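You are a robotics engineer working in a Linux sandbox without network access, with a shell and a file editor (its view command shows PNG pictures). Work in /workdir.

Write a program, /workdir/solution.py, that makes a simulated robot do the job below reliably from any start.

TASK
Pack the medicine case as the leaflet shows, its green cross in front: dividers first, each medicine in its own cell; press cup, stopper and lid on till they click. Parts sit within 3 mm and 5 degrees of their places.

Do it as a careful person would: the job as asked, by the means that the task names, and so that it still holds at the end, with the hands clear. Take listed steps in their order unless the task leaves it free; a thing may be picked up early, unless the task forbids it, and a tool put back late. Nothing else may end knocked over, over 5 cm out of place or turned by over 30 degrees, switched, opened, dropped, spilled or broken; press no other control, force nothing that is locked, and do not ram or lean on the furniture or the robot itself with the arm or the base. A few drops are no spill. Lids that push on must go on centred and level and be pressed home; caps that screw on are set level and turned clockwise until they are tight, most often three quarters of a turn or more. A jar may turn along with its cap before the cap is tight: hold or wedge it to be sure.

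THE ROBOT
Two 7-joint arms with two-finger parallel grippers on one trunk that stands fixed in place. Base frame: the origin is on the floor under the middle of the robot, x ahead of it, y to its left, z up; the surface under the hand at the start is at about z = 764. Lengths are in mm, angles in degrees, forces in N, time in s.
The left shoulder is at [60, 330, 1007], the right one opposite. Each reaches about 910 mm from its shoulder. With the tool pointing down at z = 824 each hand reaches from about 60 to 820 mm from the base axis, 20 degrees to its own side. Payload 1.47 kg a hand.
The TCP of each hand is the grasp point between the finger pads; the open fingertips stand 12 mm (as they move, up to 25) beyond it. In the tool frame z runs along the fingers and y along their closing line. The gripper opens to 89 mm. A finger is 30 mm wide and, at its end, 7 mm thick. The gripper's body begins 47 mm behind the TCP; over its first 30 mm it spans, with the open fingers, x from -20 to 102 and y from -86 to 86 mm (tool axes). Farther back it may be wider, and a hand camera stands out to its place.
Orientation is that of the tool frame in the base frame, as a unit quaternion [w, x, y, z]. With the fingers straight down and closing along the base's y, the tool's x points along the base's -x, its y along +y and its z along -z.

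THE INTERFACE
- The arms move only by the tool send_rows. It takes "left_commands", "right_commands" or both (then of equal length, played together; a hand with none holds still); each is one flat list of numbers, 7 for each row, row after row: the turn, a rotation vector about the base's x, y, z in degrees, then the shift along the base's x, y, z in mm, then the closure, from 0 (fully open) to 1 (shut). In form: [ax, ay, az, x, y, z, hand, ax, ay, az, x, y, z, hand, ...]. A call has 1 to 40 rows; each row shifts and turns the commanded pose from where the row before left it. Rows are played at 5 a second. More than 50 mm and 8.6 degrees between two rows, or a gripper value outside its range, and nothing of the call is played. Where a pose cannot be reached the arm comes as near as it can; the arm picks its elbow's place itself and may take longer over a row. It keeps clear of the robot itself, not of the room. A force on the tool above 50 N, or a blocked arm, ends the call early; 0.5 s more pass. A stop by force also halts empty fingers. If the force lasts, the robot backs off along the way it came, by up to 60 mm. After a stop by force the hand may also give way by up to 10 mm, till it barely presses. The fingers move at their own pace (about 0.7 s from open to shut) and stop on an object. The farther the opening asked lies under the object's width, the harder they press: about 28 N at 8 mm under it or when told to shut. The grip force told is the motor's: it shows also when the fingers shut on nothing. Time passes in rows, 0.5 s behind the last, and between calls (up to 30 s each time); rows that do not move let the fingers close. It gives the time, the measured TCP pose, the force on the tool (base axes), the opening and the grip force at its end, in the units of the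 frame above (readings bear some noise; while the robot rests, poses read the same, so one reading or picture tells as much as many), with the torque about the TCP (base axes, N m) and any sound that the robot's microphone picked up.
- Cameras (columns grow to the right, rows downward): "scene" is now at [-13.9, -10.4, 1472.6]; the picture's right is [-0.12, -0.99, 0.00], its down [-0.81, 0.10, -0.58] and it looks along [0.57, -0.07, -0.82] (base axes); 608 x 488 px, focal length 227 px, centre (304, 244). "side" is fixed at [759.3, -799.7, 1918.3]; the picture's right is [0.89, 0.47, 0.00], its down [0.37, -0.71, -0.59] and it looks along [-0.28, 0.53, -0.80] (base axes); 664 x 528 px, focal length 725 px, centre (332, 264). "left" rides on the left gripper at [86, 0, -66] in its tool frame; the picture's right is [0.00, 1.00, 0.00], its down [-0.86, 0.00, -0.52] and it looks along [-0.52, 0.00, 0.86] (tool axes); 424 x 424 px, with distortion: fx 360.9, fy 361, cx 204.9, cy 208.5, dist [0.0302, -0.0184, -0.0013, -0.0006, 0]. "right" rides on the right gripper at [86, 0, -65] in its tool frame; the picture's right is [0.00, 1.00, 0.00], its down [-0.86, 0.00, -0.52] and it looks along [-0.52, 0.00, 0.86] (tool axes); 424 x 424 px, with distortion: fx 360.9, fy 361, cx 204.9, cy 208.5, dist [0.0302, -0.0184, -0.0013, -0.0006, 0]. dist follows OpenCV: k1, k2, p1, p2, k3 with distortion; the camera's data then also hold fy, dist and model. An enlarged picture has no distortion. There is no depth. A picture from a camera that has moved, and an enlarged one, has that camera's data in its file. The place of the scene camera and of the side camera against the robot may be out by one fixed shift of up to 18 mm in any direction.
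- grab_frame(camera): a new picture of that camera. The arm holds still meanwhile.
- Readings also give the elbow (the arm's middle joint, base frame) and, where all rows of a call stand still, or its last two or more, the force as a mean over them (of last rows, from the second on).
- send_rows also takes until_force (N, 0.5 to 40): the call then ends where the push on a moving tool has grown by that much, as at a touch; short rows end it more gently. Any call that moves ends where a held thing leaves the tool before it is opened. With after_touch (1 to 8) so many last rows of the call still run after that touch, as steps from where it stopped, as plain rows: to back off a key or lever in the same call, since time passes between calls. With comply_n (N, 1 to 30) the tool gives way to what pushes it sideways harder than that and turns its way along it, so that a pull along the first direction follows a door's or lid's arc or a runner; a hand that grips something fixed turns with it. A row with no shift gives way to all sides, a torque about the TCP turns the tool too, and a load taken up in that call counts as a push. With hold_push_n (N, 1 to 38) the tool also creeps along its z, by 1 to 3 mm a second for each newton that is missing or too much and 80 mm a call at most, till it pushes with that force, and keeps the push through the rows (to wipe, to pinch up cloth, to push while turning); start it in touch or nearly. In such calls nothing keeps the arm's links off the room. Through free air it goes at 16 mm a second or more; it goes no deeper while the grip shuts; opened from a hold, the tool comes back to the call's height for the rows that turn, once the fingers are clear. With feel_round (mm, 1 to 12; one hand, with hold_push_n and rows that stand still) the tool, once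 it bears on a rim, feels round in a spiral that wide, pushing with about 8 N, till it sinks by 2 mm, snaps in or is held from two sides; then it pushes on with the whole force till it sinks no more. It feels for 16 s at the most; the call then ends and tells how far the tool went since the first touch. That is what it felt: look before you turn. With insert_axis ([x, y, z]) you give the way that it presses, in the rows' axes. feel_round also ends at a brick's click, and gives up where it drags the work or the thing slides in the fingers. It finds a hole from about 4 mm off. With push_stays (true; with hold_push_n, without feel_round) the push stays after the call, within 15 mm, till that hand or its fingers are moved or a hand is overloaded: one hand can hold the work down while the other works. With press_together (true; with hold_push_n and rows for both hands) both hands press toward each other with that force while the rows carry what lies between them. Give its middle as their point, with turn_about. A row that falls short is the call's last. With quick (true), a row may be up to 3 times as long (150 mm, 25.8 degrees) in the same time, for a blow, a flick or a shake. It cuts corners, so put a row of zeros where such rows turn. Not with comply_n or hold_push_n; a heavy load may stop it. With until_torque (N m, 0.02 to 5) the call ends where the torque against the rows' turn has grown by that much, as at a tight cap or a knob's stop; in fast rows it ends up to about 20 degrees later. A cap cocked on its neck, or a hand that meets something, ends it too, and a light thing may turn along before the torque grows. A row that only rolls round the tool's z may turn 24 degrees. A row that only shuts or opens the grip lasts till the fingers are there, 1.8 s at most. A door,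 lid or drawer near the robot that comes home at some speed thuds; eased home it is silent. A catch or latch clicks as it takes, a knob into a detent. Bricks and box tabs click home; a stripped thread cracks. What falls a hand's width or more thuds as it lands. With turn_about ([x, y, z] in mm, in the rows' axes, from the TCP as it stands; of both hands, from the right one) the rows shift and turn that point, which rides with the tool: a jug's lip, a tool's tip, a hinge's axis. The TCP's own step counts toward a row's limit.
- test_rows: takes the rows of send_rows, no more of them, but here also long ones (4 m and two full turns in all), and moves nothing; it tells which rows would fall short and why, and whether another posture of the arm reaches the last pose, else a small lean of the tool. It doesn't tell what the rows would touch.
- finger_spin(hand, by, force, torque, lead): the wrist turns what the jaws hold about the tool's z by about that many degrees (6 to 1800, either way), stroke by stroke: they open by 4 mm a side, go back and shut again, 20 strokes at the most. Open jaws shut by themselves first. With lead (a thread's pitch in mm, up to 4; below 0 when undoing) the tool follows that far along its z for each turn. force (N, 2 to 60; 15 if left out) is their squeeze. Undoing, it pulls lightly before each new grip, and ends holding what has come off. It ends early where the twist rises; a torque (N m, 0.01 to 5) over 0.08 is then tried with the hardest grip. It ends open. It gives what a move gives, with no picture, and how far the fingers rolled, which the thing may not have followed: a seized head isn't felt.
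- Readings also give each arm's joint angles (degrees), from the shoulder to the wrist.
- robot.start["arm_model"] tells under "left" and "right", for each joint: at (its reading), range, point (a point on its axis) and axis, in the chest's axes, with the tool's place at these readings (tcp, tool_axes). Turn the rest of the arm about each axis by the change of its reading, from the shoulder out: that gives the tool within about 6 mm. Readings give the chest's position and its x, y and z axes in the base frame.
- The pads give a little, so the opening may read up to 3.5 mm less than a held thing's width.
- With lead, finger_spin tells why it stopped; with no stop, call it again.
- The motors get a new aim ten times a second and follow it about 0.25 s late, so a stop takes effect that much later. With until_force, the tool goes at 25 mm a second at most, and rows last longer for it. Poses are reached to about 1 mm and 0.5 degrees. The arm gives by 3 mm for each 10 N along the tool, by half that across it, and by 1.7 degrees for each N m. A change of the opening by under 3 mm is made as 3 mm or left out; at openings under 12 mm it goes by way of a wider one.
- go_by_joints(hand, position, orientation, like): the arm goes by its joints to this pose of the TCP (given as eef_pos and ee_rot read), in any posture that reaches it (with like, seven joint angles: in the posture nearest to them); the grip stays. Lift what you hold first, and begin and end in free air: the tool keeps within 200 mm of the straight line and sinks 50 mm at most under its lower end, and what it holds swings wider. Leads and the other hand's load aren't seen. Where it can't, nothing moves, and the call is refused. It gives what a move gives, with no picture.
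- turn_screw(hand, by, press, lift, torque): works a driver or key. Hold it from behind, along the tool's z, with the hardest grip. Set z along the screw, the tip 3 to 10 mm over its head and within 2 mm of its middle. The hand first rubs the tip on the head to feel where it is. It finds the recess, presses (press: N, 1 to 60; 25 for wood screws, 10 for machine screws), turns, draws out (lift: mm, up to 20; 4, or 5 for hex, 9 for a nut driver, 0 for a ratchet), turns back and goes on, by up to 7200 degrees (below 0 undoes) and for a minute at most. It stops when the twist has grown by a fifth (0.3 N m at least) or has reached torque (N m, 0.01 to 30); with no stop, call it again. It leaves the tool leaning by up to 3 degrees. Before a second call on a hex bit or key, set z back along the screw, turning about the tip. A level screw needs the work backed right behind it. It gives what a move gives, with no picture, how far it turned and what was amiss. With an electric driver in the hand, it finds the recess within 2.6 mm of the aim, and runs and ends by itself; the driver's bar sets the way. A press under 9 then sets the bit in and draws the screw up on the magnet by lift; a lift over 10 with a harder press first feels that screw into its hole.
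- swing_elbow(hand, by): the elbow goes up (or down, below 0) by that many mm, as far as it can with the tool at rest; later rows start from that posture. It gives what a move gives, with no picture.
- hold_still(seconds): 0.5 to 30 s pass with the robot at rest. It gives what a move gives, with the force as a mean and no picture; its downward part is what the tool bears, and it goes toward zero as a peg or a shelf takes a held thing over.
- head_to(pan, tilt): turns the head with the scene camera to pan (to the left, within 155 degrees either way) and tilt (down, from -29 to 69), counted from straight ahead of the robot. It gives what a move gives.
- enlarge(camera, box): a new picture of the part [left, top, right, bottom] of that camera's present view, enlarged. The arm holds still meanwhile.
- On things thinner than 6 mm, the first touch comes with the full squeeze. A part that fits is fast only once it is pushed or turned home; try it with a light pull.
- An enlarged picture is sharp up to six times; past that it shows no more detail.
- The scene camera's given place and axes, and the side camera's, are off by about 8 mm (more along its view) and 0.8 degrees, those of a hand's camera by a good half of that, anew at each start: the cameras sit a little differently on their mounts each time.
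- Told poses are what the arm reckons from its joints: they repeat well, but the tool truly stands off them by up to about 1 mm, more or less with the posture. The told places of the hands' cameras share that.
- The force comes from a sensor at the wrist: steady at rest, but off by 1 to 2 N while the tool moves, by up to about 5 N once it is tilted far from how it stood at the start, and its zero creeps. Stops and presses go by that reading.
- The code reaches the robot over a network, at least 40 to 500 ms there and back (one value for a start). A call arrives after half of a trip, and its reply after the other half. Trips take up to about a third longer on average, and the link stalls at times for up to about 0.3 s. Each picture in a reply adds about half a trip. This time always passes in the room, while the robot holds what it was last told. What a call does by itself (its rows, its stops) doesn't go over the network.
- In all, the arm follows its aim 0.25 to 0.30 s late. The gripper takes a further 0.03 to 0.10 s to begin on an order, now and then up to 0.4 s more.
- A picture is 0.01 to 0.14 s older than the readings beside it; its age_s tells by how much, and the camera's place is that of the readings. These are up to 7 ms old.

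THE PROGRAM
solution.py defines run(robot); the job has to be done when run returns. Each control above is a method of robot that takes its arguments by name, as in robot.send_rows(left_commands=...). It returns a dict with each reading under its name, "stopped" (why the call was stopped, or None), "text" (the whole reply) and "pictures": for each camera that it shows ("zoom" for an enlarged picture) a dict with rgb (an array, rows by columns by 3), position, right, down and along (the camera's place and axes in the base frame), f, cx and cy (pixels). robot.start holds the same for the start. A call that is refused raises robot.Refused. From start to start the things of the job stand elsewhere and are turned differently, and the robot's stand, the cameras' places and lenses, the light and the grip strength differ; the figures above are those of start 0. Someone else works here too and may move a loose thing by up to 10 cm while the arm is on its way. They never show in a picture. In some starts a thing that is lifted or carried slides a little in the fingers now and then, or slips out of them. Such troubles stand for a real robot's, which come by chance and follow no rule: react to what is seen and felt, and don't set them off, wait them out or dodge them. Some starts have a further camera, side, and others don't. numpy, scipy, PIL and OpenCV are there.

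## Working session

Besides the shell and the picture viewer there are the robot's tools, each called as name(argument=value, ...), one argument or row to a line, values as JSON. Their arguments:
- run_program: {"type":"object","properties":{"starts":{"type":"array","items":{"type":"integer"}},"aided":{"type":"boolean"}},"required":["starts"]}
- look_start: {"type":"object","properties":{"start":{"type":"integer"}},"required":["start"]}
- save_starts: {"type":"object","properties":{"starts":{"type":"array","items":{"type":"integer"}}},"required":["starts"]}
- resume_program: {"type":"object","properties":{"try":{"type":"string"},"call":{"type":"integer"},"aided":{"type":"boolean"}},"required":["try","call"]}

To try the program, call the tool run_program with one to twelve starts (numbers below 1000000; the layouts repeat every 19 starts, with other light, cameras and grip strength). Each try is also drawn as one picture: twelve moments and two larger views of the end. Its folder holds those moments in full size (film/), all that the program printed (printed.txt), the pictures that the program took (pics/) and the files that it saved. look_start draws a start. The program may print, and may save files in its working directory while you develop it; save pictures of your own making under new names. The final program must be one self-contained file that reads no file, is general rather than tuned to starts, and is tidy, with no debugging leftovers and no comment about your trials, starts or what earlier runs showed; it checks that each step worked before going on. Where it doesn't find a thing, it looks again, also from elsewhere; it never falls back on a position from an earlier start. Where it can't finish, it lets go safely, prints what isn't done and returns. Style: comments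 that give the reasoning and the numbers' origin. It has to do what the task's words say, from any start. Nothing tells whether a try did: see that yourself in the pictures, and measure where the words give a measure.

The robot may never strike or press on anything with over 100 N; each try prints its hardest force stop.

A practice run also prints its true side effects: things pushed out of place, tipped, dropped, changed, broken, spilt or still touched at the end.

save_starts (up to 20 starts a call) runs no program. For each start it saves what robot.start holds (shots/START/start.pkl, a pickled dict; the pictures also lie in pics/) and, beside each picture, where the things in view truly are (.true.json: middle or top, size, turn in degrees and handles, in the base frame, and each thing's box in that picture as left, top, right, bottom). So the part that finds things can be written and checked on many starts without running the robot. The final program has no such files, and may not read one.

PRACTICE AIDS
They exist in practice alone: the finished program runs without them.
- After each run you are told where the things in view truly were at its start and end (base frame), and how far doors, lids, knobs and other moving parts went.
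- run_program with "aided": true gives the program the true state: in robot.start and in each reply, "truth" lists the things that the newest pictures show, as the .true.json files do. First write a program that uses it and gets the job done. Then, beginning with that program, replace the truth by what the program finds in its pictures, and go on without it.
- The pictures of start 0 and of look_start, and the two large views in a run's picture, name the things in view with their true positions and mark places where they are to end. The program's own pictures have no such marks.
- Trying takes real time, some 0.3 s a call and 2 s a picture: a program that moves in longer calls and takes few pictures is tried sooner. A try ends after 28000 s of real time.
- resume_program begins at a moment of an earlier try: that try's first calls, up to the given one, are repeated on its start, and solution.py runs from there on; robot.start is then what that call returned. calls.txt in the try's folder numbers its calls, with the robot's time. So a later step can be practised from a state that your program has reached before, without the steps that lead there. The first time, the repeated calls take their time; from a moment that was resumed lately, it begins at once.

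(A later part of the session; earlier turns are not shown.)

```bash
cd /workdir && sed -n 620,1200p solution.py
```

```text
        """What takes a told pose of the tool to the true one, in this posture or the present."""
        joints = self.reading("joint angles") if joints is None else joints
        true, told = self.forward(joints + self.zeros)[0], self.forward(joints)[0]
        return shifted(true, self.shift) @ inverse(told)

    @property
    def told(self):
        w, x, y, z = self.reading("ee_rot")
        return pose(self.reading("eef_pos"), Rotation.from_quat([x, y, z, w]).as_matrix())

    @property
    def pose(self):
        return self.error() @ self.told

    @property
    def aim(self):
        return self.error() @ self.commanded

    @property
    def opening(self):
        return float(self.reading("gripper_width"))

    @property
    def force(self):
        return self.reading("wrist_force")

    def grips(self, hold):
        """The pads give by up to 3.5 mm, and the motor pushes only against something."""
        return (max(hold.width - 4.3, 0.4) < self.opening < hold.width + 2
                and self.reading("gripper_force") > 2)

    def forward(self, joints):
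        """The tool's pose at these joint angles, and each joint's axis and a point on it."""
        T, axes, points = self.chest, [], []
        turns = Rotation.from_rotvec(self.model["axis"] * (joints - self.model["at"])[:, None],
                                     degrees=True).as_matrix()
        for R, axis, point in zip(turns, self.model["axis"], self.model["point"]):
            axes.append(T[:3, :3] @ axis)
            points.append(apply(T, point))
            T = T @ pose(point - R @ point, R)
        return T @ self.first_tool, np.array(axes), np.array(points)

    def bones(self, joints):
        """The shoulder, the elbow, the two wrist joints and the gripper's root."""
        tool, _, points = self.forward(joints)
        return np.vstack([points[[1, 3, 5]], apply(tool, [[0, 0, -WRIST_BEHIND], [0, 0, -150]])])

    def body(self, joints=None):
        """The whole arm as the other arm's obstacle: its links are some 100 mm thick."""
        joints = self.reading("joint angles") if joints is None else joints
        bones = self.bones(joints)
        hand = Solid(apply(self.forward(joints)[0], box((-85, 130), 230, (-150, 50)).points))
        links = [capsule(a, b, 85) for a, b in zip(bones, bones[1:])]
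        return Shape(hand, *links), np.eye(4)

    def stretch(self, T):
        """The least distance from the shoulder to the wrist with which the tool can be at T."""
        d = T[:3, 3] - WRIST_BEHIND * T[:3, 2] - self.shoulder
        along = d @ T[:3, 2]
        return math.hypot(along, math.sqrt(max(d @ d - along ** 2, 0)) - WRIST_ASIDE)

    def posture(self, T, margin=1.0):
        """Joint angles for T with the elbow straight up; None if they are near their limits."""
        if not 140 + 35 * margin < self.stretch(T) < LONGEST_REACH + 10 * (1 - margin):
            return None
        d = T[:3, 3] - WRIST_BEHIND * T[:3, 2] - self.shoulder
        joints = np.array([-self.side * heading(d), 15, 0, 100, 0, 65, 0.0])
        free = [0, 1, 3, 4, 5, 6]
        for count in range(30):
            tool, axes, points = self.forward(joints)
            if count == 0:      # begin with joint 7 on the right side of its circle
                z = tool[:3, 2]
                x = T[:3, 0] - T[:3, 2] * (T[:3, 0] @ z) / max(T[:3, 2] @ z, 0.3)
                joints[6] = math.degrees(math.atan2(np.cross(tool[:3, 0], x) @ axes[6],
                                                    tool[:3, 0] @ x))
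                continue
            error = difference(T, tool) * [1, 1, 1, 4, 4, 4]    # a degree counts as 4 mm
            if np.abs(error).max() < 0.3:
                joints[6] = (joints[6] + 180) % 360 - 180
                low, high = self.model["range"].T
                room = np.minimum(joints - low, high - joints)
                folded = joints[1] < -56 + 6 * margin       # the elbow would meet the trunk
                return joints if (room > margin * JOINT_MARGIN).all() and not folded else None
            J = np.c_[np.cross(axes, tool[:3, 3] - points) * math.pi / 180, 4 * axes][free].T
            step = np.linalg.solve(J.T @ J + 0.02 * np.eye(6), J.T @ error)
            joints[free] += step * min(1, 25 / np.abs(step).max())
            joints[3] = max(joints[3], 26)      # keep the elbow bent the usual way
        return None

    def strain(self, T, joints):
        """A cost for working in this posture: stretched, folded, wound up or with a straight wrist,
        or with the camera on the side from which the other hand has to watch."""
        return ((max(0, self.stretch(T) - 560) / 50) ** 2 + max(0, joints[3] - 145) / 8
                + (joints[6] / 150) ** 4 + max(0, 25 - abs(joints[5])) / 8
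                + 0.6 * max(0, -self.side * T[1, 0]))

    def way(self, start, end, T):
        """The (pose, joints) for each row of an even move between two postures; it ends at T."""
        length = np.linalg.norm(T[:3, 3] - self.forward(start)[0][:3, 3])
        pace = 22 if self.held else 35      # mm a row: a load is carried more gently
        count = math.ceil(max(length / pace, np.abs(end - start).max() / 7, 0.001))
        between = np.linspace(start, end, count + 1)[1:-1]
        return [(self.forward(joints)[0], joints) for joints in between] + [(T, end)]

    def rows_through(self, poses, step):
        """Rows that command these poses in turn, in straight steps of `step` mm at most."""
        closure, rows = float(np.clip(1 - self.asked / FULL_OPENING, 0, 1)), []
        for A, B in zip([self.commanded, *poses], poses):
            d = difference(B, A)
            length, angle = np.linalg.norm(d[:3]), np.linalg.norm(d[3:])
            count = max(1, math.ceil(max(length / step, angle / ROW_TURN)))
            # The robot takes shifts to 0.1 mm. Rounding the points, not the steps, loses nothing.
            shifts = np.diff(np.linspace(A[:3, 3], B[:3, 3], count + 1).round(1), axis=0)
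            rows += [[*(d[3:] / count).tolist(), *shift, closure] for shift in shifts.tolist()]
        return rows

    def ended_early(self, reply):
        """Why the robot cut a move short, if it did. It then commands the pose that it got to."""
        fell_short = [text for key, text in reply.items() if "out of reach" in key]
        why = reply["stopped"] or next(iter(fell_short), "")
        if why:
            self.commanded = self.told
        return str(why)

    def move(self, *poses, step=ROW_SHIFT, touch=None, **options):
        """Goes straight through the poses; with `touch` (N), True if that force ended the move."""
        poses = inverse(self.error()) @ np.array(poses)
        rows = self.rows_through(poses, step)
        if touch:
            options["until_force"] = float(touch)
        for first in range(0, len(rows), MOST_ROWS):
            options[f"{self.name}_commands"] = sum(rows[first:first + MOST_ROWS], [])
            if why := self.ended_early(self.link.call("send_rows", **options)):
                if touch and "as much as was asked" in why:
                    return True
                raise Trouble(f"the {self.name} arm stopped: {why}")
        self.commanded = poses[-1]
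        return False

    def bumps(self, *poses):
        """Goes gently through the poses; True if something is in the way.

        The force reads up to 5 N wrong while the tool moves, so a stop counts only if a slower
        try meets it too.
        """
        return self.move(*poses, step=5, touch=4.5) and self.move(poses[-1], step=1.5, touch=7)

    def open_to(self, width):
        self.asked = min(width, FULL_OPENING)
        self.move(self.aim)

    def go_by_joints(self, T, joints):
        """Goes to T in about this posture; False if the robot refuses that."""
        told = inverse(self.error(joints)) @ T
        x, y, z, w = Rotation.from_matrix(told[:3, :3]).as_quat()
        try:
            reply = self.link.call("go_by_joints", hand=self.name, position=told[:3, 3].tolist(),
                                   orientation=[w, x, y, z], like=joints.tolist())
        except Trouble:
            return False
        if why := self.ended_early(reply):
            raise Trouble(f"the {self.name} arm stopped: {why}")
        self.commanded = told
        return True


# -------------------------------------------------------------------------------- the parts
# All sizes were measured in the hand cameras' pictures. The case's frame has its origin under the
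# middle of its foot, x away from the green cross and y to the left, as the leaflet shows it.

FLOOR, RIM = 4.0, 40.0              # heights in the case
ROW, PITCH = 27.25, 50.75           # the cells' middles: x is +-ROW, and PITCH apart along y
BOARD_STEP = 8.0                    # the case stands on a board this thick, on the table
RACK = 12.0                         # the dividers stand in racks this high

# The board, the blocks on it that hold the case's corners and the lid, and all that with the table,
# in the case's frame. BEDROCK is what of them is surely solid, even if judged some mm wrong.
BOARD = box((-110, 220), 840, (-BOARD_STEP, 0))
BLOCKS = Shape(box((137, 183), 146, (0, 9)),
               *[box((i * x, i * 68), (j * y, j * 115), (0, 9))
                 for x, y in ((56, 80), (35, 103)) for i in (-1, 1) for j in (-1, 1)])
GROUND = Shape(box(3000, 3000, (-500, -BOARD_STEP)), BOARD, *BLOCKS.solids)
BEDROCK = Shape(box(3000, 3000, (-500, -BOARD_STEP - 6)), box((-90, 200), 800, (-500, -6)))
CASE = Shape(box(112, 206, (0.7, 4.7), "white"), *frame(112, 206, 3, (4.7, RIM), "white"),
             spacing=4)
CROSS = box((-56.1, -56), 16, (12, 28)).surface(2)
LEAFLET = Shape(Solid([(x, y, z) for x, z in ((-96.5, 0), (55, 262), (96.5, 0))
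                       for y in (-210, 210)], "white"), spacing=8)
HANDLE = Shape(bevelled(12, 79, (74, 84), 1.2, "teal"), box(12, (-39, -31), (58.4, 75), "teal"),
               box(12, (31, 39), (58.4, 75), "teal"))
LID = Shape(*HANDLE.solids, *frame(120, 213.6, 3.2, (0, 11.3), "teal"), box(112, 206, (8, 58.4)),
            spacing=4)
LONG_DIVIDER = Shape(
    plate((-96.5, 0), (96.5, 0), (99.5, 3), (99.5, 17), (-99.5, 17), (-99.5, 3)),
    *[plate((a, 17), (b, 17), (b, 34), (a, 34))
      for a, b in ((-99.5, -52.75), (-48.75, -2), (2, 48.75), (52.75, 99.5))], spacing=3)
SHORT_DIVIDER = Shape(
    plate((-52.5, 17), (52.5, 17), (52.5, 34), (-52.5, 34)),
    *[plate((2 * s, 0), (49.5 * s, 0), (52.5 * s, 3), (52.5 * s, 17), (2 * s, 17))
      for s in (-1, 1)])


def rack(reach, length):
    """The wooden blocks on either side of a divider that waits to be packed."""
    return Shape(*[box((2.5 * s, reach * s), length, (0, RACK)) for s in (-1, 1)])


def bottle(colour, radius, shoulder, cap_radius, neck, height, cap_colour=None):
    body = lathe(colour, (radius - 2, 0), (radius, 2), *shoulder, (cap_radius, neck))
    cap = lathe(cap_colour or colour, (cap_radius, neck), (cap_radius, height - 1.5),
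                (cap_radius - 1.5, height))
    return Shape(body, cap)


# A way to hold a part: the point between the pads and the tool's axes, in the part's frame; the
# width there; how far the fingertips reach past that point (below 0: they go on by feel, down to
# what the part lies on); how far under the width to close (9 mm gives the full 28 N, card and thin
# plastic get half); how far the tool may be swung about its closing line; and a cost.
Hold = collections.namedtuple("Hold", "point axes width bite squeeze swing cost")


class Part:
    """A thing to pack. `pose` is where it was last measured, None while that isn't known.

    `kind` tells its symmetry and how it can rest; `marker` is the piece of it that has its colour,
    and `label` how far white counts as its own. `sign` tells points of its print that are reddish
    (1) or bluish (-1), and would be white if it were turned over. `goal` is its place in the
    case's frame, or in that of the part `base`, and `entry` how far above that place it first can
    touch anything.
    """

    def __init__(self, name, kind, colour, shape, holds, goal, entry=RIM - FLOOR, clicks=False,
                 base=None, marker=None, label=0.75, sign=None, rack=None):
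        self.name, self.kind, self.colour, self.shape, self.holds = name, kind, colour, shape, holds
        self.goal, self.entry, self.clicks, self.base = goal, entry, clicks, base
        self.marker, self.label, self.sign, self.rack = marker or shape, label, sign, rack
        step = 15 if kind == "round" else 180
        self.symmetries = np.array([pose(R=turn(Z, yaw)) for yaw in range(0, 360, step)])
        self.pose = self.last_seen = None
        self.sure = 0.0             # how much speaks for its being this way up, not the other
        self.hunches = []           # poses in which it may well be, if it has been dropped
        self.ruled_out = []         # points at which it has been looked for in vain
        self.vain_sights = []       # lines of sight along which it could not be made out
        self.tried = []             # tool poses in which it has been taken or set down
        self.borne = None           # the push that it has had from the fingertips, if any
        self.packed = self.clicked = False
        self.fell = False           # it has slipped out, so it may lie any way up, on anything
        self.missed = False         # it has been searched for in vain, ahead of its turn

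    @property
    def thing(self):
        return self.shape, self.pose

    def grips(self):
        """Each hold with the tool's poses, in the part's frame, at which only the pads touch."""
        grips = []
        for hold in self.holds:
            for swing in range(-hold.swing, hold.swing + 1, 10):
                R = hold.axes @ turn(Y, swing)
                grip = pose(hold.point + R[:, 2] * (hold.bite - fingertip(hold.width)), R)
                fingers = apply(grip, gripper(round(hold.width + 1))[2])
                if clearance(fingers, [(self.shape, np.eye(4))], 1) > 0:
                    grips.append((hold, grip))
        return grips

    def join(self, cap):
        """With the cap clicked on the two are one part, which is known and taken by the cap."""
        below = [Solid(s.points, s.colour) for s in self.shape.solids
                 if s.low[2] < cap.goal[2, 3] - 1]
        self.marker = Shape(*[Solid(apply(cap.goal, s.points), s.colour) for s in cap.shape.solids])
        self.shape, self.colour, self.label = Shape(*below, *self.marker.solids), cap.colour, 0
        self.holds = [hold._replace(point=apply(cap.goal, hold.point)) for hold in cap.holds[:1]]
        self.sign = None
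        self.__dict__.pop("grips", None)
        self.packed, cap.packed, cap.pose = False, True, None


def cell(row, column):
    """The middle of a cell's floor; row 1 is at the back, -1 in front, column 0 on the left."""
    return pose([row * ROW, (1.5 - column) * PITCH, FLOOR])

< truncated lines 283-304 >
...) for s in (-1, 1)]
        return Part(name, "divider", "teal", shape, holds, goal, label=0, rack=rack)

    tube = round_part("tablet tube",
                      Shape(Pipe(lathe("orange", (16.7, 0), (18, 1.4), (18, 58)), 15.8, 1)),
                      [(49, 36, 9, 4.5), (38, 36, 9, 4.5), (12, 36, 9, 4.5)], cell(1, 2),
                      sign=(1, lathe(None, (18.4, 40), (18.4, 44)).points))   # above its label
    syrup = round_part("syrup", bottle("brown", 20, [(20, 48)], 11.6, 56.5, 74, "white"),
                       [(66, 23.2, 7, 9), (40, 40, 8, 9), (12, 40, 8, 9)], cell(1, 0))
    stopper = round_part("stopper", Shape(lathe("white", (13.5, 0), (15.5, 3), (15.5, 8)),
                                          lathe("white", (18, 8), (18, 18.5), (16.5, 20))),
                         [(14.5, 36, 5, 9), (17.5, 36, 5, 9), (9, 36, 6, 9)],
                         pose(Z * 50), entry=8, clicks=True, base=tube)
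    # To turn it over from upside down, the pads' corners have to reach its rim from the plug's end.
    stopper.holds.append(Hold(Z * 1, pointing_down(0, -125), 36, 7.5, 9, 10, 3))
    return [
        divider("long divider", LONG_DIVIDER, [0], 88, pose([0, 0, FLOOR]), rack(14.5, 140)),
        # A short divider is held beside its middle, where it has to come down on the long one.
        *[divider(f"short divider {k + 1}", SHORT_DIVIDER, [-26.5, 26.5], 33,
                  pose([0, (k - 1) * PITCH, FLOOR], turn(Z, 90)), rack(22.5, 80))
          for k in range(3)],
        carton("plaster carton", "red", cell(1, 3)),
        tube,
        round_part("gauze", Shape(lathe("white", (16, 0), (18, 2), (18, 60), (16, 62))),
                   [(52, 36, 9, 4.5), (40, 36, 9, 4.5), (12, 36, 9, 4.5)], cell(1, 1),
                   sign=(-1, lathe(None, (18.4, 40.3), (18.4, 41.7)).points)),  # its label's stripe
        syrup,
        stopper,
        round_part("cup", Shape(Pipe(lathe("pink", (15.1, 0), (14.65, 19.5)), 13.5, -1)),
                   [(14, 29.6, 5, 4.5), (17.5, 29.5, 5, 4.5), (2.5, 30.1, 5, 4.5)],
                   pose(Z * 57.2), entry=17, clicks=True, base=syrup, label=0),
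        round_part("balm", bottle("green", 20, [(20, 36.5), (19.2, 41.2)], 15, 46, 60),
                   [(54, 30, 6, 9), (32, 40, 8, 9), (10, 40, 8, 9)], cell(-1, 3)),
        round_part("lotion", bottle("purple", 20, [(20, 50)], 11.4, 58, 76),
                   [(68, 22.8, 7, 9), (41, 40, 8, 9), (12, 40, 8, 9)], cell(-1, 2)),
        carton("saline", "yellow", cell(-1, 1)),
        round_part("eye drop bottle", bottle("blue", 17.5, [(17.5, 40)], 8.9, 47.5, 66),
                   [(58, 17.8, 7, 9), (34, 35, 8, 9), (12, 35, 8, 9)], cell(-1, 0)),
        Part("lid", "lid", "teal", LID, [Hold(Z * 79, pointing_down(90), 12, 9, 9, 30, 0),
                                         Hold(Z * 78, pointing_down(0), 79, 8, 9, 30, 2)],
             pose(Z * (RIM - 8)), entry=8, clicks=True, marker=HANDLE, label=0)]


# ---------------------------------------------------------------------------- finding parts

class Patch:
    """The piece of a view round a point, coarsely sampled, as evidence for or against a part."""

    def __init__(self, view, part, near, reach, others):
        self.view, self.marker, self.near = view, part.marker, near
        self.grain = max(part.marker.radius / 40, 1.25)         # mm a pixel
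        self.margin = math.ceil(reach / self.grain)
        self.inner = math.ceil((1.2 * part.marker.radius + 5) / self.grain)
        self.step, self.origin = self.grain * view.pixels_per_mm(near), view.project(near)
        steps = np.arange(-self.inner - self.margin, self.inner + self.margin + 1) * self.step
        pixels = self.origin + np.dstack(np.meshgrid(steps, steps))
        depth = view.f / view.pixels_per_mm(near)
        coarse = pixels[::2, ::2]
        points = apply(view.pose, np.dstack([(coarse - view.centre) / view.f,
                                             np.ones(coarse.shape[:2])]).reshape(-1, 3) * depth)
        behind = hidden(view.eye, points, list(others) + view.grippers, -1)
        behind = behind.reshape(coarse.shape[:2]).repeat(2, 0).repeat(2, 1)
        in_sight = view.contains(pixels) & ~behind[:len(steps), :len(steps)]
        # Where another teal part shows, in front or behind, the colour tells nothing.
        alike = [thing for thing in others if thing[0].solids[0].colour == part.colour == "teal"]
        self.seen = in_sight * (1 - sample(np.float32(view.silhouette(alike)), pixels))
        self.colour = sample(view.mask(part.colour), pixels) * self.seen
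        label = part.label * sample(view.mask("white"), pixels) * self.seen
        self.own = np.maximum(self.colour, label)

    def contrast(self, R, shifts):
        """For the marker turned by R and shifted from `near`: colour inside less colour round it.

        Returned with the share of the marker that is in sight, as the weight of this view.
        """
        inside = np.zeros((2 * self.inner + 1,) * 2, np.uint8)
        paint(inside, lambda p: (self.view.project(p) - self.origin) / self.step + self.inner,
              self.marker, pose(self.near - R @ self.marker.middle, R))
        grown = cv2.dilate(inside, np.ones((3, 3), np.uint8), iterations=round(4 / self.grain))
        ring = grown - inside
        at = np.rint((self.view.project(self.near + shifts) - self.origin) / self.step).astype(int)
        u, v = np.clip(at + self.margin, 0, 2 * self.margin).T

        def mean(image, where):
            kernel = where / np.float32(max(where.sum(), 1))
            return cv2.matchTemplate(image, kernel, cv2.TM_CCORR)[v, u]

        # White counts as a label only beside enough of the part's own colour.
        own = np.minimum(mean(self.own, inside), 2.5 * mean(self.colour, inside))
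        seen = mean(self.seen, inside)
        return own - mean(self.colour, ring) * seen, seen


def contrast(patches, R, shifts):
    """The patches' mean contrast, drawn toward zero where little is in sight, and their weight."""
    colour, seen = np.array([patch.contrast(R, shifts) for patch in patches]).sum(0)
    return colour / (seen + 0.1 + 0.03 * len(patches)), seen


def rest_turns(part, closely):
    """The turns in which a part may be found: standing, lying, and from close by also leaning."""
    def about_z(rests, step, whole=360):
        return [turn(Z, yaw) @ R for R in rests for yaw in range(0, whole, step)]

    def leaning(*angles):
        return [turn(axis, angle) for axis in (X, Y, -X, -Y) for angle in angles] * closely

    level = [np.eye(3)]
    if part.kind == "lid":
        return about_z(level + leaning(11, 24) * part.fell, 6, 180)
    if part.kind == "divider":
        fallen = [turn(X, pitch) @ turn(Y, roll) for pitch in (-24, -11, 0, 11, 24)
                  for roll in (-66, -44, -22, 0, 22, 44, 66, 90)]
        return about_z(level + [turn(Y, 90)] + fallen * (closely and part.fell), 6, 180)
    if part.kind == "carton":
        lying = [turn(X, 90), turn(Y, 90)]
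        return about_z(level + lying + leaning(18, *[40, 65] * part.fell), 18, 180)
    tilts = [90] + [15, 30, 50, 70, 110] * closely + [135, 160] * (closely and part.fell)
    return level + [turn(X, 180)] * part.fell + about_z([turn(X, tilt) for tilt in tilts], 30)


Sighting = collections.namedtuple("Sighting", "pose edges colour seen")


def judge(part, T, views, others):
    """How well the pictures bear out this pose.

    `edges` is the mean edge strength, `colour` the contrast (both about 0.7 where the part truly
    is, under 0.4 elsewhere), and `seen` the share of the part in sight, summed over the views.
    """
    worth = [t.nearest_edges(0.4)[1] for t in (Traces(v, part.shape, T, others, 1) for v in views)
             if t.count > 5]
    middle = apply(T, part.marker.middle)
    patches = [Patch(view, part, middle, 1, others) for view in views
               if view.contains(view.project(middle), -99)]
    if not worth or not patches:
        return Sighting(T, 0.0, 0.0, 0.0)
    colour, seen = contrast(patches, T[:3, :3], np.zeros((1, 3)))
    return Sighting(T, float(np.concatenate(worth).mean()), float(colour[0]), float(seen[0]))


def refit(part, T, views, freedom, others):
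    return judge(part, fit(part.shape, T, views, freedom, others)[0], views, others)


def merit(sighting):
    """About 1.2 for a part that is there, and under 0.7 where there is none."""
    return sighting.edges + 0.7 * sighting.colour


def convincing(sighting):
    """A blurred picture shows rounded edges poorly; the colour then has to fit all the better."""
    return merit(sighting) > (0.73 if sighting.edges > 0.44 else 0.8) and sighting.edges > 0.28


def in_case(case, point):
    return (np.abs(apply(inverse(case), point)[:2]) < CASE.points.max(0)[:2] + 14).all()


def guesses(part, near, views, others, case, closely):
    """Poses near a point that match the colour's outline, best first, each with its contrast."""
    views = [view for view in views if view.contains(view.project(near), -15)]
    levels = [-BOARD_STEP, -BOARD_STEP / 2, 0]      # on the table, leaning on the board, or on it
    if part.fell or in_case(case, near):            # or on other things
        levels += [FLOOR, RACK, 20, 29, 38, 48, 58, 68]
    reach = 10 + 0.3 * part.marker.radius
    farthest = 1.3 * reach + 8 + 0.6 * np.ptp(levels)       # as a slanting view shows the shifts
    patches = [Patch(view, part, near, farthest, others) for view in views]
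    steps = np.arange(-reach, reach + 1, 2.5)
    grid = np.array(list(itertools.product(steps, steps, case[2, 3] + np.array(levels))))
    grid = grid[BOARD.distance(apply(inverse(case), grid + near * [1, 1, 0]) + 0.5 * Z) > 0]
    found = []
    for R in rest_turns(part, closely) if views else []:
        middle = R @ part.marker.middle
        shifts = grid + Z * (middle[2] - (part.shape.points @ R[2]).min() - near[2])
        # Low down is likelier than high up, and standing or lying flat likelier than leaning.
        scores = contrast(patches, R, shifts)[0] - 0.001 * (grid[:, 2] - case[2, 3])
        plain, k = np.abs(R[2]).max() > 0.999, scores.argmax()
        found.append((scores[k] + 0.08 * plain, pose(near + shifts[k] - middle, R)))
    return sorted(found, key=lambda item: -item[0])


def blobs(part, view, known, level):
    """Where things of the part's colour and about its size are, outside the known things."""
    mask = (view.mask(part.colour) > 0.5) & (view.silhouette(list(known) + view.grippers) == 0)
    mask = cv2.morphologyEx(mask.astype(np.uint8), cv2.MORPH_OPEN, np.ones((2, 2), np.uint8))
    mask = cv2.morphologyEx(mask, cv2.MORPH_CLOSE, np.ones((3, 3), np.uint8))
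    _, _, stats, centres = cv2.connectedComponentsWithStats(mask)
    points = view.on_level(centres[1:], level)
    small, medium, large = np.sort(np.ptp(part.marker.points, axis=0))
    return [p for p, area in zip(points, stats[1:, cv2.CC_STAT_AREA])
            if 0.3 * small * medium < area / view.pixels_per_mm(p) ** 2 < 2.5 * medium * large]


def tilt(T):
    return angle_between(T[:3, 2], Z)


def turn_between(part, A, B):
    """The angle between two poses of a part, leaving out what its symmetry hides."""
    if part.kind == "round":
        return angle_between(A[:3, 2], B[:3, 2])
    return min(np.linalg.norm(turn_vector(A[:3, :3] @ turn(Z, yaw) @ B[:3, :3].T))
               for yaw in (0, 180))


def gap_between(part, A, B):
    return np.linalg.norm(apply(A, part.shape.middle) - apply(B, part.shape.middle))


def best_fit(part, starts, views, others):
    """Fits the first few starts that differ, and returns the best Sighting.

    A part that seems to stand nearly straight is also fitted standing quite straight, and that
    likelier pose is preferred: on squat white parts a wrong tilt can fit almost as well.
    """
    def fitted(T):
        lean = 2 if part.kind in ("divider", "lid") and tilt(T) < 5 else 9
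        return refit(part, T, views, free(3, 3, lean, yaw if tilt(T) < 10 else 9), others)

    tried, yaw = [], {"round": 0, "carton": 9}.get(part.kind, 4)
    for T in starts:
        if len(tried) < 6 + 3 * part.fell and all(
                turn_between(part, T, t) > 12 or gap_between(part, T, t) > 5 for t in tried):
            tried.append(T)
    found = [fitted(T) for T in tried]
    best = max(found, key=merit)
    if tilt(best.pose) > 8:
        best = max(best, fitted(best.pose), key=merit)
    for T in [s.pose for s in found if tilt(s.pose) < 16]:
        T = moved(part.shape, T, np.r_[0, 0, 0, unit(np.cross(T[:3, 2], Z)) * tilt(T)])
        straight = refit(part, T, views, free(3, 3, 0, yaw / 2), others)
        if merit(straight) > merit(best) - 0.035 * (tilt(best.pose) > 0.01):
            best = straight
    return best


def right_way_up(part, T, views, others):
    """T, or T turned over. The outline hardly tells: it takes slots, a mouth or a printed sign.

    One look may mislead, so the evidence is added to that of the earlier looks.
    """
    def evidence(T):
        traces = [Traces(view, part.shape, T, others, 1) for view in views]
        # Summed, not averaged: a pose that accounts for one more edge is the better one.
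        total = sum((t.nearest_edges(0.4)[1] - 0.35).sum() for t in traces if t.count > 5) / 200
        if part.sign:
            sense, points = part.sign
            twins = apply(T, [points, points * [1, 1, -1] + 2 * part.shape.middle * Z])
            leads = []
            for view in views:
                pixels, screens = view.project(twins), [(part.shape, T), *others, *view.grippers]
                red, _, blue = np.log(sample(view.rgb + 9, pixels) / view.camera.white).T
                behind = hidden(view.eye, np.vstack(twins), screens, 0)
                in_sight = (view.contains(pixels) & ~behind.reshape(2, -1)).all(0)
                leads += list(np.clip(sense * (red - blue), 0, 0.5)[in_sight] @ [1, -1])
            total += 4 * sum(leads) / (len(leads) + 9)
        kept = T[:3, 2] @ part.pose[:3, 2] > 0.7
        return total + judge(part, T, views, others).colour + part.sure * kept

    over = moved(part.shape, T, np.r_[0, 0, 0, 180 * T[:3, 0]])
    poses = [T, fit(part.shape, over, views, free(1.5, 1.5, 1, 0), others)[0]]
    scores = [evidence(T) for T in poses]
    part.sure = np.ptp(scores)
    return poses[np.argmax(scores)]


def impossible(part, sighting, others, case):
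    """Whether the part would be in the table or in something else: then that is what was seen."""
    points = apply(sighting.pose, part.shape.surface)

    def inside(depth, colour=None):
        """The share of the part's surface that lies so deep in other solids (of this colour)."""
        deep = [solid.distance(apply(inverse(at), points)) < -depth for shape, at in others
                for solid in shape.solids if colour in (None, solid.colour)]
        return np.any(deep, axis=0).mean() if deep else 0.0

    sunk = BEDROCK.distance(apply(inverse(case), points)).min() < 0
```

```bash
cd /workdir && sed -n 1200,1730p solution.py
```

```text
    sunk = BEDROCK.distance(apply(inverse(case), points)).min() < 0
    return ((sunk and sighting.seen > 1.3)      # a single view tells little of the depth
            or inside(4) > 0.15 or inside(-2.5, part.colour) > 0.6)


# ----------------------------------------------------------------- getting about and looking

TABLE = 764.0               # as the task tells; only the first look for the case counts on it
CLEAR = 15.0                # what free travel keeps from everything; the arm model is good to 6 mm
LINK_RADIUS = 58.0          # half the thickness of the arm's links, and a little more

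# Other people's things stand round the work, so the hands keep out of these blocks (case's frame):
# baskets on the left, odds and ends behind, and tools, a tool box and a cloth on the right.
CLUTTER = Shape(box(3000, (540, 1500), (-500, 200)), box((330, 1500), (540, 1500), (-500, 450)),
                box((400, 1500), 3000, (-500, 300)), box((110, 1500), (-1500, -470), (-500, 35)),
                box((230, 1500), (-1500, -660), (-500, 300)), box(3000, (-1500, -680), (-500, 60)))
WORK_AREA = box((-200, 340), (-600, 490), (-100, 200))  # the board, and as far as a part may roll

# Spots to look down on, so close that two views show each part; farther out if one is missing.
SURVEY = [(130, 270), (-30, 220), (130, 60), (-70, -10),
          (-60, -170), (170, -190), (60, -290), (170, -400), (-60, -330), (-40, -480)]
WIDER = [(0, 0), (280, -300), (70, -530), (-110, 350), (220, 350), (40, 420)]


def case_in(view, level, starts=()):
    """The case's pose in one view, and how well it fits: a pale oblong with dark wood round it."""
    grain, yaws = 3.0, range(-90, 90, 6)
    xs, ys = np.meshgrid(np.arange(250, 900, grain), np.arange(-450, 450, grain), indexing="ij")
    pixels = view.project(np.dstack([xs, ys, np.full(xs.shape, level + RIM)]))
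    pale = sample(view.rgb.min(2), pixels) * view.contains(pixels)
    offsets, scores, starts = np.dstack(np.mgrid[-48:49, -48:49]) * grain, [], list(starts)
    for yaw in yaws:
        beyond = (np.abs(offsets @ turn(Z, yaw)[:2, :2]) - CASE.points.max(0)[:2]).max(2)
        inside, ring = beyond < 0, (beyond > 6) & (beyond < 30)
        scores.append(cv2.filter2D(pale, -1, np.float32(inside / inside.sum() - ring / ring.sum())))
    scores = np.array(scores)
    for _ in range(3):      # the leaflet and the robot's shoulders are pale as well
        k, i, j = np.unravel_index(scores.argmax(), scores.shape)
        scores[:, np.hypot(xs - xs[i, j], ys - ys[i, j]) < 90] = 0
        starts += [pose([xs[i, j], ys[i, j], level], turn(Z, yaws[k] + more)) for more in (-4, 4)]
    rough = [fit(CASE, T, [view], free(14, 14, 1, 5))[0] for T in starts]
    return max((fit(CASE, T, [view], free(2, 3, 1, 1)) for T in rough), key=lambda item: item[1])


class Workcell:
    """What is known of the scene, and the means to move about in it and to look at it."""

    def __init__(self, robot):
        self.link = Link(robot)
        self.arms = [Arm(self.link, "left"), Arm(self.link, "right")]
        self.parts = leaflet_steps()
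        self.case = None        # its pose, with x pointing away from the robot
        self.front = None       # half a turn if the green cross is on its far wall, else none
        self.furniture = []
        self.parked_bodies = {arm: arm.body(arm.posture(self.parked(arm))) for arm in self.arms}

    @property
    def table(self):
        return self.case[2, 3] - BOARD_STEP

    def other(self, arm):
        return self.arms[arm is self.arms[0]]

    def arms_by_distance(self, point):
        return sorted(self.arms, key=lambda arm: np.linalg.norm(arm.shoulder - point))

    def things(self, *without):
        """All that is known to stand on the table."""
        without += tuple(arm.held for arm in self.arms)
        parts = [part for part in self.parts if part.pose is not None and part not in without]
        return [(CASE, self.case)] + self.furniture + [part.thing for part in parts]

    def obstacles(self, *without):
        return [(GROUND, self.case), (CLUTTER, self.case)] + self.things(*without)

    # ---- travel

    def room(self, arm, T, joints, obstacles, opening=None, enough=CLEAR):
        """How near the arm at T comes to the obstacles, up to `enough`.

        Its load counts too, unless an `opening` is given.
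        """
        points = gripper(round(opening or arm.opening))[2]
        if arm.held and not opening:
            points = np.vstack([points, apply(arm.in_hand, arm.held.shape.surface)])
        bones = arm.bones(joints)[1:4]
        along = np.vstack([np.linspace(a, b, n) for a, b, n in zip(bones, bones[1:], (9, 3))])
        enough = clearance(along, obstacles, enough + LINK_RADIUS) - LINK_RADIUS
        return clearance(apply(T, points), obstacles, enough)

    def fits(self, arm, T, obstacles, room):
        """Whether the arm reaches T at ease, and has that much room there."""
        joints = arm.posture(T)
        return joints is not None and self.room(arm, T, joints, obstacles, enough=room) >= room

    def is_clear(self, arm, way, ends, obstacles):
        """Whether there is room at each (pose, joints) of a way. Close to the way's `ends`, each
        a point with the room that the arm has there, it can't be much more than that."""
        def needed(T):
            return min(CLEAR, *(room - 1.5 + 0.06 * np.linalg.norm(T[:3, 3] - end)
                                for end, room in ends))

        return all(self.room(arm, T, joints, obstacles) >= needed(T) for T, joints in way)

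    def follow(self, arm, keys, obstacles):
        """Goes through the key poses, evenly in the joints, if that way is clear; else False."""
        postures = [arm.posture(T, margin=0) for T in keys]
        if postures[0] is None:
            postures[0] = arm.reading("joint angles")
        if any(joints is None for joints in postures):
            return False
        ends = [(keys[k][:3, 3], self.room(arm, keys[k], postures[k], obstacles)) for k in (0, -1)]
        legs = [arm.way(*leg) for leg in zip(postures, postures[1:], keys[1:])]
        if not self.is_clear(arm, sum(legs, []), ends, obstacles):
            return False
        for leg, end, T in zip(legs, postures[1:], keys[1:]):
            # Under rows the arm picks its own elbow, and on a long way winds itself up. So it goes
            # by its joints, in hops short enough to leave the robot no cause for a detour.
            start = arm.reading("joint angles")
            way, change = arm.way(start, end, T), end - start
            if np.abs(change).max() > 20 and self.is_clear(arm, way, ends, obstacles):
                for hop in np.array_split(range(len(way)), int(np.abs(change[:6]).max() / 40) + 1):
                    if not arm.go_by_joints(*way[hop[-1]]):
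                        arm.move(*[way[k][0] for k in hop])
            else:
                arm.move(*[T for T, _ in leg])
        return True

    def routes(self, arm, goal):
        """Ways to the goal, as key poses: straight, ever higher, then by the arm's own side."""
        def raised(T, height):
            T = shifted(T, Z * max(height - T[2, 3], 0))
            inward = unit((arm.shoulder - T[:3, 3]) * [1, 1, 0])
            return shifted(T, inward * 1.3 * max(arm.stretch(T) - LONGEST_REACH, 0))

        yield [arm.aim, goal]
        heights = self.case[2, 3] + np.array([105, 130, 155, 180, 205, 240, 310])
        for height in heights[0 if arm.held else 2:]:
            if height > min(arm.aim[2, 3], goal[2, 3]):
                yield [arm.aim, raised(arm.aim, height), raised(goal, height), goal]
        for height in heights[-3:]:
            hub = pose([380, arm.side * 280, height], pointing_down(0))
            yield [arm.aim, raised(arm.aim, height), hub, raised(goal, height), goal]

    def travel(self, arm, goal, alone=True):
        """Takes the arm to the goal through free air; to be `alone`, it has the other parked."""
        if alone:
            self.park(self.other(arm))
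        obstacles = self.obstacles() + [self.other(arm).body()]
        if not any(self.follow(arm, keys, obstacles) for keys in self.routes(arm, goal)):
            raise Trouble(f"there is no clear way for the {arm.name} arm")

    def park(self, arm):
        """Parks the arm; if the other one blocks it, that one goes first."""
        other, goal = self.other(arm), self.parked(arm)
        if np.abs(difference(arm.aim, goal)).max() < 10:
            return
        with contextlib.suppress(Trouble):
            return self.travel(arm, goal, alone=False)
        with contextlib.suppress(Trouble):
            self.travel(other, self.parked(other), alone=False)
            return self.travel(arm, goal, alone=False)
        # The models of the arms are generous; the robot itself knows best how near they may come.
        if not any(self.follow(arm, keys, self.obstacles()) for keys in self.routes(arm, goal)):
            arm.move(shifted(arm.aim, Z * 40), step=5, touch=6)
            raise Trouble(f"the {arm.name} arm could not be parked")

    @staticmethod
    def parked(arm):
        """High at the arm's own side, out of the head camera's view and the other arm's way."""
        return pose([330, arm.side * 470, 1090], pointing_down(arm.side * 20))

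    # ---- pictures

    def picture(self, arm, zoom=1.0):
        """The middle of the hand camera's view; an enlarged picture comes without distortion."""
        edge = round(212 * (1 - 1 / max(zoom, 1)))
        reply = self.link.call("enlarge", camera=arm.name, box=[edge, edge, 424 - edge, 424 - edge])
        grippers = [(gripper(round(a.opening))[a is not arm], a.pose) for a in self.arms]
        return View(reply["pictures"]["zoom"], arm.camera, grippers, arm.error())

    def face(self, arm, points, distance, slant, cost=lambda sight: 0, screens=(), beside=()):
        """Turns the arm's camera on the points from about `slant` degrees off the vertical.

        Of the poses in reach it takes the one that needs little motion, has few of the points
        behind the `screens`, and has a low `cost` for its line of sight. The other arm is parked
        for it, unless `beside` tells the room that it takes up.
        """
        middle, options = (points.min(0) + points.max(0)) / 2, []
        obstacles = self.obstacles() + list(beside or [self.parked_bodies[self.other(arm)]])
        for yaw, lean in itertools.product(range(0, 360, 15), range(-24, 70, 11)):
            R = pointing_down(yaw, lean)
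            sight = R @ CAMERA_ALONG
            T = pose(middle - sight * distance - R @ CAMERA_AT, R)
            if arm.stretch(T) < LONGEST_REACH:
                step = difference(T, arm.aim)
                screened = hidden(middle - sight * distance, points, screens, 0).mean()
                options.append((((angle_between(sight, -Z) - slant) / 18) ** 2 + cost(sight)
                                + np.linalg.norm(step[:3]) / 500 + np.linalg.norm(step[3:]) / 200
                                + 4 * screened, T))
        tries = 0
        for _, T in sorted(options, key=lambda item: item[0]):
            if self.fits(arm, T, obstacles, 30):
                try:
                    return self.travel(arm, T, alone=not beside)
                except Trouble:
                    tries += 1
                    if tries == 4:
                        break
        raise Trouble(f"the {arm.name} camera has no place to look from")

    def look_down_on(self, spot):
        """A wide view of a spot on the table, by the nearer hand."""
        point = np.r_[spot[:2], self.case[2, 3]]
        arm = self.arms_by_distance(point)[0]
        self.open_wide(arm)
        self.face(arm, point[None], 400, 10)
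        return self.picture(arm)

    # ---- learning the scene

    def get_ready(self):
        """Parks the arms, finds the case and the leaflet, and calibrates the arms and cameras."""
        for arm in self.arms:
            arm.open_to(FULL_OPENING)
            arm.move(pose(self.parked(arm)[:3, 3], arm.aim[:3, :3]))
            arm.go_by_joints(self.parked(arm), arm.posture(self.parked(arm)))
        head = self.find_case()
        self.find_leaflet(head)
        looks = [look for arm in self.arms for look in self.look_at_case(arm)]
        seen_by_head, self.case = self.case, calibrate(CASE, self.arms, looks)
        head.error = self.case @ inverse(seen_by_head)
        self.find_leaflet(head)
        self.find_cross([view for *_, view, _ in looks])

    def find_cross(self, views):
        """The leaflet shows the case with its green cross in front: finds which wall that is."""
        def greenness(front):
            points = apply(self.case @ front, CROSS)
            return max(sample(v.mask("green"), v.project(points)[None]).mean() for v in views)

        self.front = max((pose(R=turn(Z, yaw)) for yaw in (0, 180)), key=greenness)

    def find_case(self):
        """Finds the case roughly, with the head camera, and returns that view."""
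        narrow, wide = [130, 120, 480, 400], [100, 90, 510, 420]    # the table, in the head's view
        for pan, window in ((0, narrow), (20, wide), (-20, wide)):
            self.link.call("head_to", pan=pan, tilt=50)
            reply = self.link.call("enlarge", camera="scene", box=window)
            view = View(reply["pictures"]["zoom"], Camera())
            T, edges = case_in(view, TABLE + BOARD_STEP)
            if edges > 0.45:
                self.case = pose(T[:3, 3], turn(Z, heading(T[:3, 0])))
                view.camera.white, view.masks = self.white_in([view], [T]), {}
                return view
        raise Trouble("the case was not found")

    @staticmethod
    def white_in(views, poses):
        """The colour of the empty case's floor."""
        floor = Shape(box(60, 150, (4, 5)))
        return np.median(np.vstack([view.rgb[view.silhouette([(floor, T)]) > 0]
                                    for view, T in zip(views, poses)]), axis=0)

    def find_leaflet(self, view):
        """The leaflet is the one tall thing near the parts; it stands behind the board."""
        starts = [pose(self.case[:3, 3] + [x, y, -BOARD_STEP])
                  for x in (330, 370, 410) for y in range(-90, 100, 45)]
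        fits = [fit(LEAFLET, T, [view], free(24, 0, 0, 7)) for T in starts]
        T = max(fits, key=lambda item: item[1])[0]
        self.furniture = [(LEAFLET, fit(LEAFLET, T, [view], free(4, 2, 0.5, 2))[0])]

    def look_at_case(self, arm):
        """Returns looks at the empty case, in the form that `calibrate` takes.

        They are from all round, some with the wrist bent far aside, so that each joint's error
        shows in them.
        """
        middle, starts = apply(self.case, Z * 15), [self.case]
        ahead, looks, scores = heading(middle - arm.shoulder), [], []
        for yaw, lean, distance in ((140, 0, 300), (75, 10, 300), (45, 58, 380), (0, 50, 300),
                                    (0, 20, 300), (-45, 58, 380), (-75, 15, 300), (-140, 5, 300)):
            for more in (0, 10, -10, 20, -20):
                R = pointing_down(ahead + arm.side * yaw, lean + more)
                T = pose(middle - R @ (CAMERA_ALONG * distance + CAMERA_AT), R)
                if self.fits(arm, T, self.obstacles(), 50):
                    self.travel(arm, T)
                    view = self.picture(arm, distance / 250 if looks else 1)
                    T, edges = case_in(view, TABLE + BOARD_STEP, starts)
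                    if edges > 0.55:
                        looks.append((arm, arm.reading("joint angles"), view, T))
                        scores.append(edges)
                        middle, starts = apply(T, Z * 15), starts + [T]
                    break
        if len(looks) < 3:
            raise Trouble(f"the {arm.name} camera could not be calibrated")
        # A blurred camera scores low in all its views; one low score among them is a misfit.
        looks = [look for look, edges in zip(looks, scores) if edges > np.median(scores) - 0.08]
        *_, views, poses = zip(*looks)
        arm.camera.white = self.white_in(views, poses)
        self.park(arm)
        return looks

    def follow_case(self, views, more=()):
        """The case has some 3 mm of play, which is also how thick its walls are: try all round."""
        others = self.things()[1:] + list(more)
        fits = [fit(CASE, shifted(self.case, by), views, free(2.5, 0.7, 0, 0.6), others)
                for by in (0 * X, 3 * X, -3 * X, 3 * Y, -3 * Y)]
        T, edges = max(fits, key=lambda item: item[1])
        if edges > 0.5:
            for part in self.parts:     # what is in it has come along
                if part.packed and part.pose is not None:
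                    part.pose = T @ inverse(self.case) @ part.pose
            self.case = T
            for view in views:      # so that all is measured against the case, whichever arm looks
                seen, edges = fit(CASE, T, [view], free(1.5, 1, 0, 0.3), others, search=False)
                if edges > 0.55:
                    view.error = T @ inverse(seen) @ view.error

    # ---- finding the parts

    def closer_fit(self, part, T, views):
        """The best Sighting of the part about the pose T, however it may stand, lie or lean."""
        others = self.things(part)
        starts = guesses(part, apply(T, part.marker.middle), views, others, self.case, True)
        return best_fit(part, [T] + [T for _, T in starts], views, others)

    def possible(self, part, sighting):
        """Whether enough of the part would show, in a place where it can be."""
        middle = apply(sighting.pose, part.marker.middle)
        return (sighting.seen > 0.5 and not impossible(part, sighting, self.things(part), self.case)
                and all(np.linalg.norm(middle - spot) > 15 for spot in part.ruled_out))

    def sighting(self, part, views, reach):
        """The likeliest Sighting of the part within `reach` of where it was last seen, if any."""
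        def worth(s):       # what only one view shows is less sure
            return merit(s) + 0.15 * min(s.seen, 2)

        others = self.things(part)
        known = [t for t in self.things() if t[0] is not CASE or part.colour == "white"]
        spots, found = list(part.ruled_out), []
        for view in views:
            for near in blobs(part, view, known, self.case[2, 3] + 0.8 * part.marker.middle[2]):
                if (all(np.linalg.norm((near - spot)[:2]) > 20 for spot in spots)
                        and (reach is None or np.linalg.norm(near - part.last_seen) < reach)
                        and WORK_AREA.distance(apply(inverse(self.case), near)) < 0):
                    spots.append(near)
                    found += guesses(part, near, views, others, self.case, False)[:1]
        starts = [T for score, T in sorted(found, key=lambda item: -item[0]) if score > 0.33]
        sightings = [best_fit(part, [T], views, others) for T in starts[:4] + part.hunches]
        best = max((s for s in sightings if self.possible(part, s)), key=worth, default=None)
        if best and 0.6 < merit(best) < 1.0:
            closer = self.closer_fit(part, best.pose, views)
            if worth(closer) > worth(best) and self.possible(part, closer):
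                return closer
        return best

    def adopt(self, part, sighting):
        """Takes the sighting for the part's pose, until it has been measured from close by."""
        part.pose, part.last_seen = sighting.pose, apply(sighting.pose, part.shape.middle)
        part.hunches = []
        # Only a fall stands a part on its head.
        part.sure = 9 if tilt(part.pose) < 30 and not part.fell else 0

    def take_stock(self, views):
        """Looks for the loose parts in these views: the missing ones, and any that has been moved.

        Known things are blanked out, so the order runs from the plainest to those that a piece of
        another part could pass for.
        """
        loose = [p for p in self.parts if not p.packed and all(p is not a.held for a in self.arms)]
        for part in sorted(loose, key=lambda p: (p.colour == "white", -p.shape.radius)):
            others, least, reach = self.things(part), 0.78, None
            if part.pose is not None:
                old = judge(part, part.pose, views, others)
                if merit(old) < 0.6 and old.seen > 0.5:
                    old = best_fit(part, [part.pose], views, others)
                if old.seen > 0.9 and old.colour < 0.15 and old.edges < 0.35:
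                    part.pose = None
                else:
                    least, reach = max(1.0, merit(old) + 0.1), 130      # things get moved by 100 mm
            if part.pose is None or old.seen > 0.3:
                best = self.sighting(part, views, reach)
                if best and merit(best) > least:
                    self.adopt(part, best)
                    self.add_rack(part, views)

    def survey(self):
        """Looks over the whole board. The hands also see the leaflet better than the head does."""
        views = [self.look_down_on(apply(self.case, [*spot, 0])) for spot in SURVEY]
        T = self.furniture[0][1]
        T = pose([*T[:2, 3], self.table], turn(Z, heading(T[:3, 0])))
        self.furniture = [(LEAFLET, fit(LEAFLET, T, views, free(10, 0, 0, 4))[0])]
        self.take_stock(views)

    def add_rack(self, part, views):
        """A divider can't stand by itself: where one does from the first, there is a rack.

        With its foot hidden, it fits almost as well farther along: so it is fitted anew.
        """
        if part.rack and not part.tried and tilt(part.pose) < 12:
            self.furniture = [thing for thing in self.furniture if thing[0] is not part.rack]
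            level = pose([*part.pose[:2, 3], self.case[2, 3]], turn(Z, heading(part.pose[:3, 0])))
            fits = [refit(part, T, views, free(5, 0, 0, 2), self.things(part) + [(part.rack, T)])
                    for T in [level @ pose(Y * y) for y in range(-48, 49, 8)]]
            part.pose = max(fits, key=merit).pose
            part.last_seen = apply(part.pose, part.shape.middle)
            self.furniture.append((part.rack, part.pose))

    def search(self, part):
        """Looks for a missing part, from where it was last seen outward.

        Only when nothing clearly is the part, is a faint likeness worth a closer look.
        """
        def promise(sighting):      # what falls comes down near where it was let go
            return merit(sighting) - np.linalg.norm(sighting.pose[:3, 3] - last) / 900

        last = self.case[:3, 3] if part.last_seen is None else part.last_seen
        spots = [last] + [apply(self.case, [*spot, 0]) for spot in SURVEY + WIDER]
        views, found = [], []
        for spot in sorted(spots, key=lambda spot: np.linalg.norm((spot - last)[:2])):
            with contextlib.suppress(Trouble):
                views.append(self.look_down_on(spot))
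                self.take_stock(views[-4:])
                if part.pose is not None:
                    return
                found += filter(None, [self.sighting(part, views[-4:], None)])
        if part.colour == "white" and part.fell:    # on the white case it makes no blob
            views = self.look_into_case()
            for T in [self.case @ cell(row, column) for row in (-1, 1) for column in range(4)]:
                seen = self.closer_fit(part, T, views)
                found += [seen] * self.possible(part, seen)
        if not found:
            part.ruled_out = []
            raise Trouble(f"the {part.name} was not found")
        self.adopt(part, max(found, key=promise))

    def look_round(self, points, distance, count, screens, cost=lambda sight: 0, zoom=1.0):
        """Views of the points from `count` different sides, by the nearer hand."""
        arm, views = self.arms_by_distance(points.mean(0))[0], []

        def costs(sight):
            overlap = sum(max(0, 50 - angle_between(sight, view.pose[:3, 2])) for view in views)
            return cost(sight) + overlap / 10

        self.open_wide(arm)
        for _ in range(count):
            self.face(arm, points, distance, 33, costs, screens)
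            views.append(self.picture(arm, zoom))
        return views

    def look_into_case(self):
        """Views from three sides, each just wide enough for the filled case."""
        return self.look_round(apply(self.case, CASE.points + Z * 30), 340, 3, (), zoom=1.25)

    def measure(self, part):
        """Measures a part from close by; False if it isn't where it was thought to be.

        Two sides are enough, unless it is in doubt which way up the part is.
        """
        def cost(sight):    # not edge on, and not from where it could not be made out before
            overlap = sum(max(0, 30 - angle_between(sight, vain)) for vain in part.vain_sights)
            return ((part.kind == "divider") * 6 * max(0, 0.35 - abs(sight @ part.pose[:3, 0]))
                    + overlap / 20)

        near = apply(part.pose, part.marker.middle)
        points, distance = apply(part.pose, part.shape.surface[::7]), 200 + 1.1 * part.shape.radius
        sides = 2 if part.sure > 0.2 else 4
        views = self.look_round(points, distance, sides, self.things(part), cost)
        if in_case(self.case, near):
            self.follow_case(views)
        best, others = self.closer_fit(part, part.pose, views), self.things(part)
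        there = (convincing(best) and not impossible(part, best, others, self.case)
                 and sum(merit(judge(part, best.pose, [v], others)) > 0.45 for v in views) >= 2)
        if there:
            part.pose = right_way_up(part, best.pose, views, others)
            foot = apply(inverse(self.case), part.pose[:3, 3])
            if tilt(part.pose) < 5 and BOARD.distance(foot) < 0:    # it is on the board, not in it
                part.pose = shifted(part.pose, -Z * foot[2])
            part.last_seen = apply(part.pose, part.shape.middle)
            part.ruled_out, part.vain_sights = [], []
        else:
            part.pose, part.hunches = None, []
            if merit(best) < 0.8 or part.vain_sights:      # a near miss gets one more chance
                part.ruled_out.append(near)
            part.vain_sights += [view.pose[:3, 2] for view in views]
        self.take_stock(views)
        return there

    def open_wide(self, arm):
        """Opens the empty fingers out of the camera's view, higher up if there is no room here."""
        for rise in (0, 30, 60) * (arm.asked < FULL_OPENING - 1):
            T = shifted(arm.aim, Z * rise)
            joints = arm.posture(T, margin=0)
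            if joints is not None and self.room(arm, T, joints, self.obstacles(), FULL_OPENING) > 8:
                if rise:
                    arm.move(T)
                return arm.open_to(FULL_OPENING)

    def locate(self, part):
        """Measures the part, and searches for it whenever it is not where it was thought to be."""
        for _ in range(6):
            if part.pose is None:
                self.search(part)
            if self.measure(part):
                return
        raise Trouble(f"the {part.name} could not be measured")

    def find_strays(self):
        """A part that isn't known can't be kept clear of: looks once for each that is missing."""
        for part in self.parts:
            if part.pose is None and not part.packed and not part.missed:
                try:
                    self.locate(part)
                except Trouble:
                    part.missed = True


# ------------------------------------------------------------------------- choosing the grip

HOVER = 45.0                # takes the fingertips clear of any part that they held
CARRY = 100.0               # takes a held part clear of the tallest medicine, which is 77 mm
APART = 170.0               # from so far back along its tool, a hand comes to the other one

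# A tool pose at a part: its cost, the pose, the part's pose (as turned) and the fingers' opening.
Stance = collections.namedtuple("Stance", "cost tool at opening")
# How to move a part: the arm, its hold, its Stance for taking, and where the part is to go.
Plan = collections.namedtuple("Plan", "cost arm hold take goal")


def way_out(tool):
```

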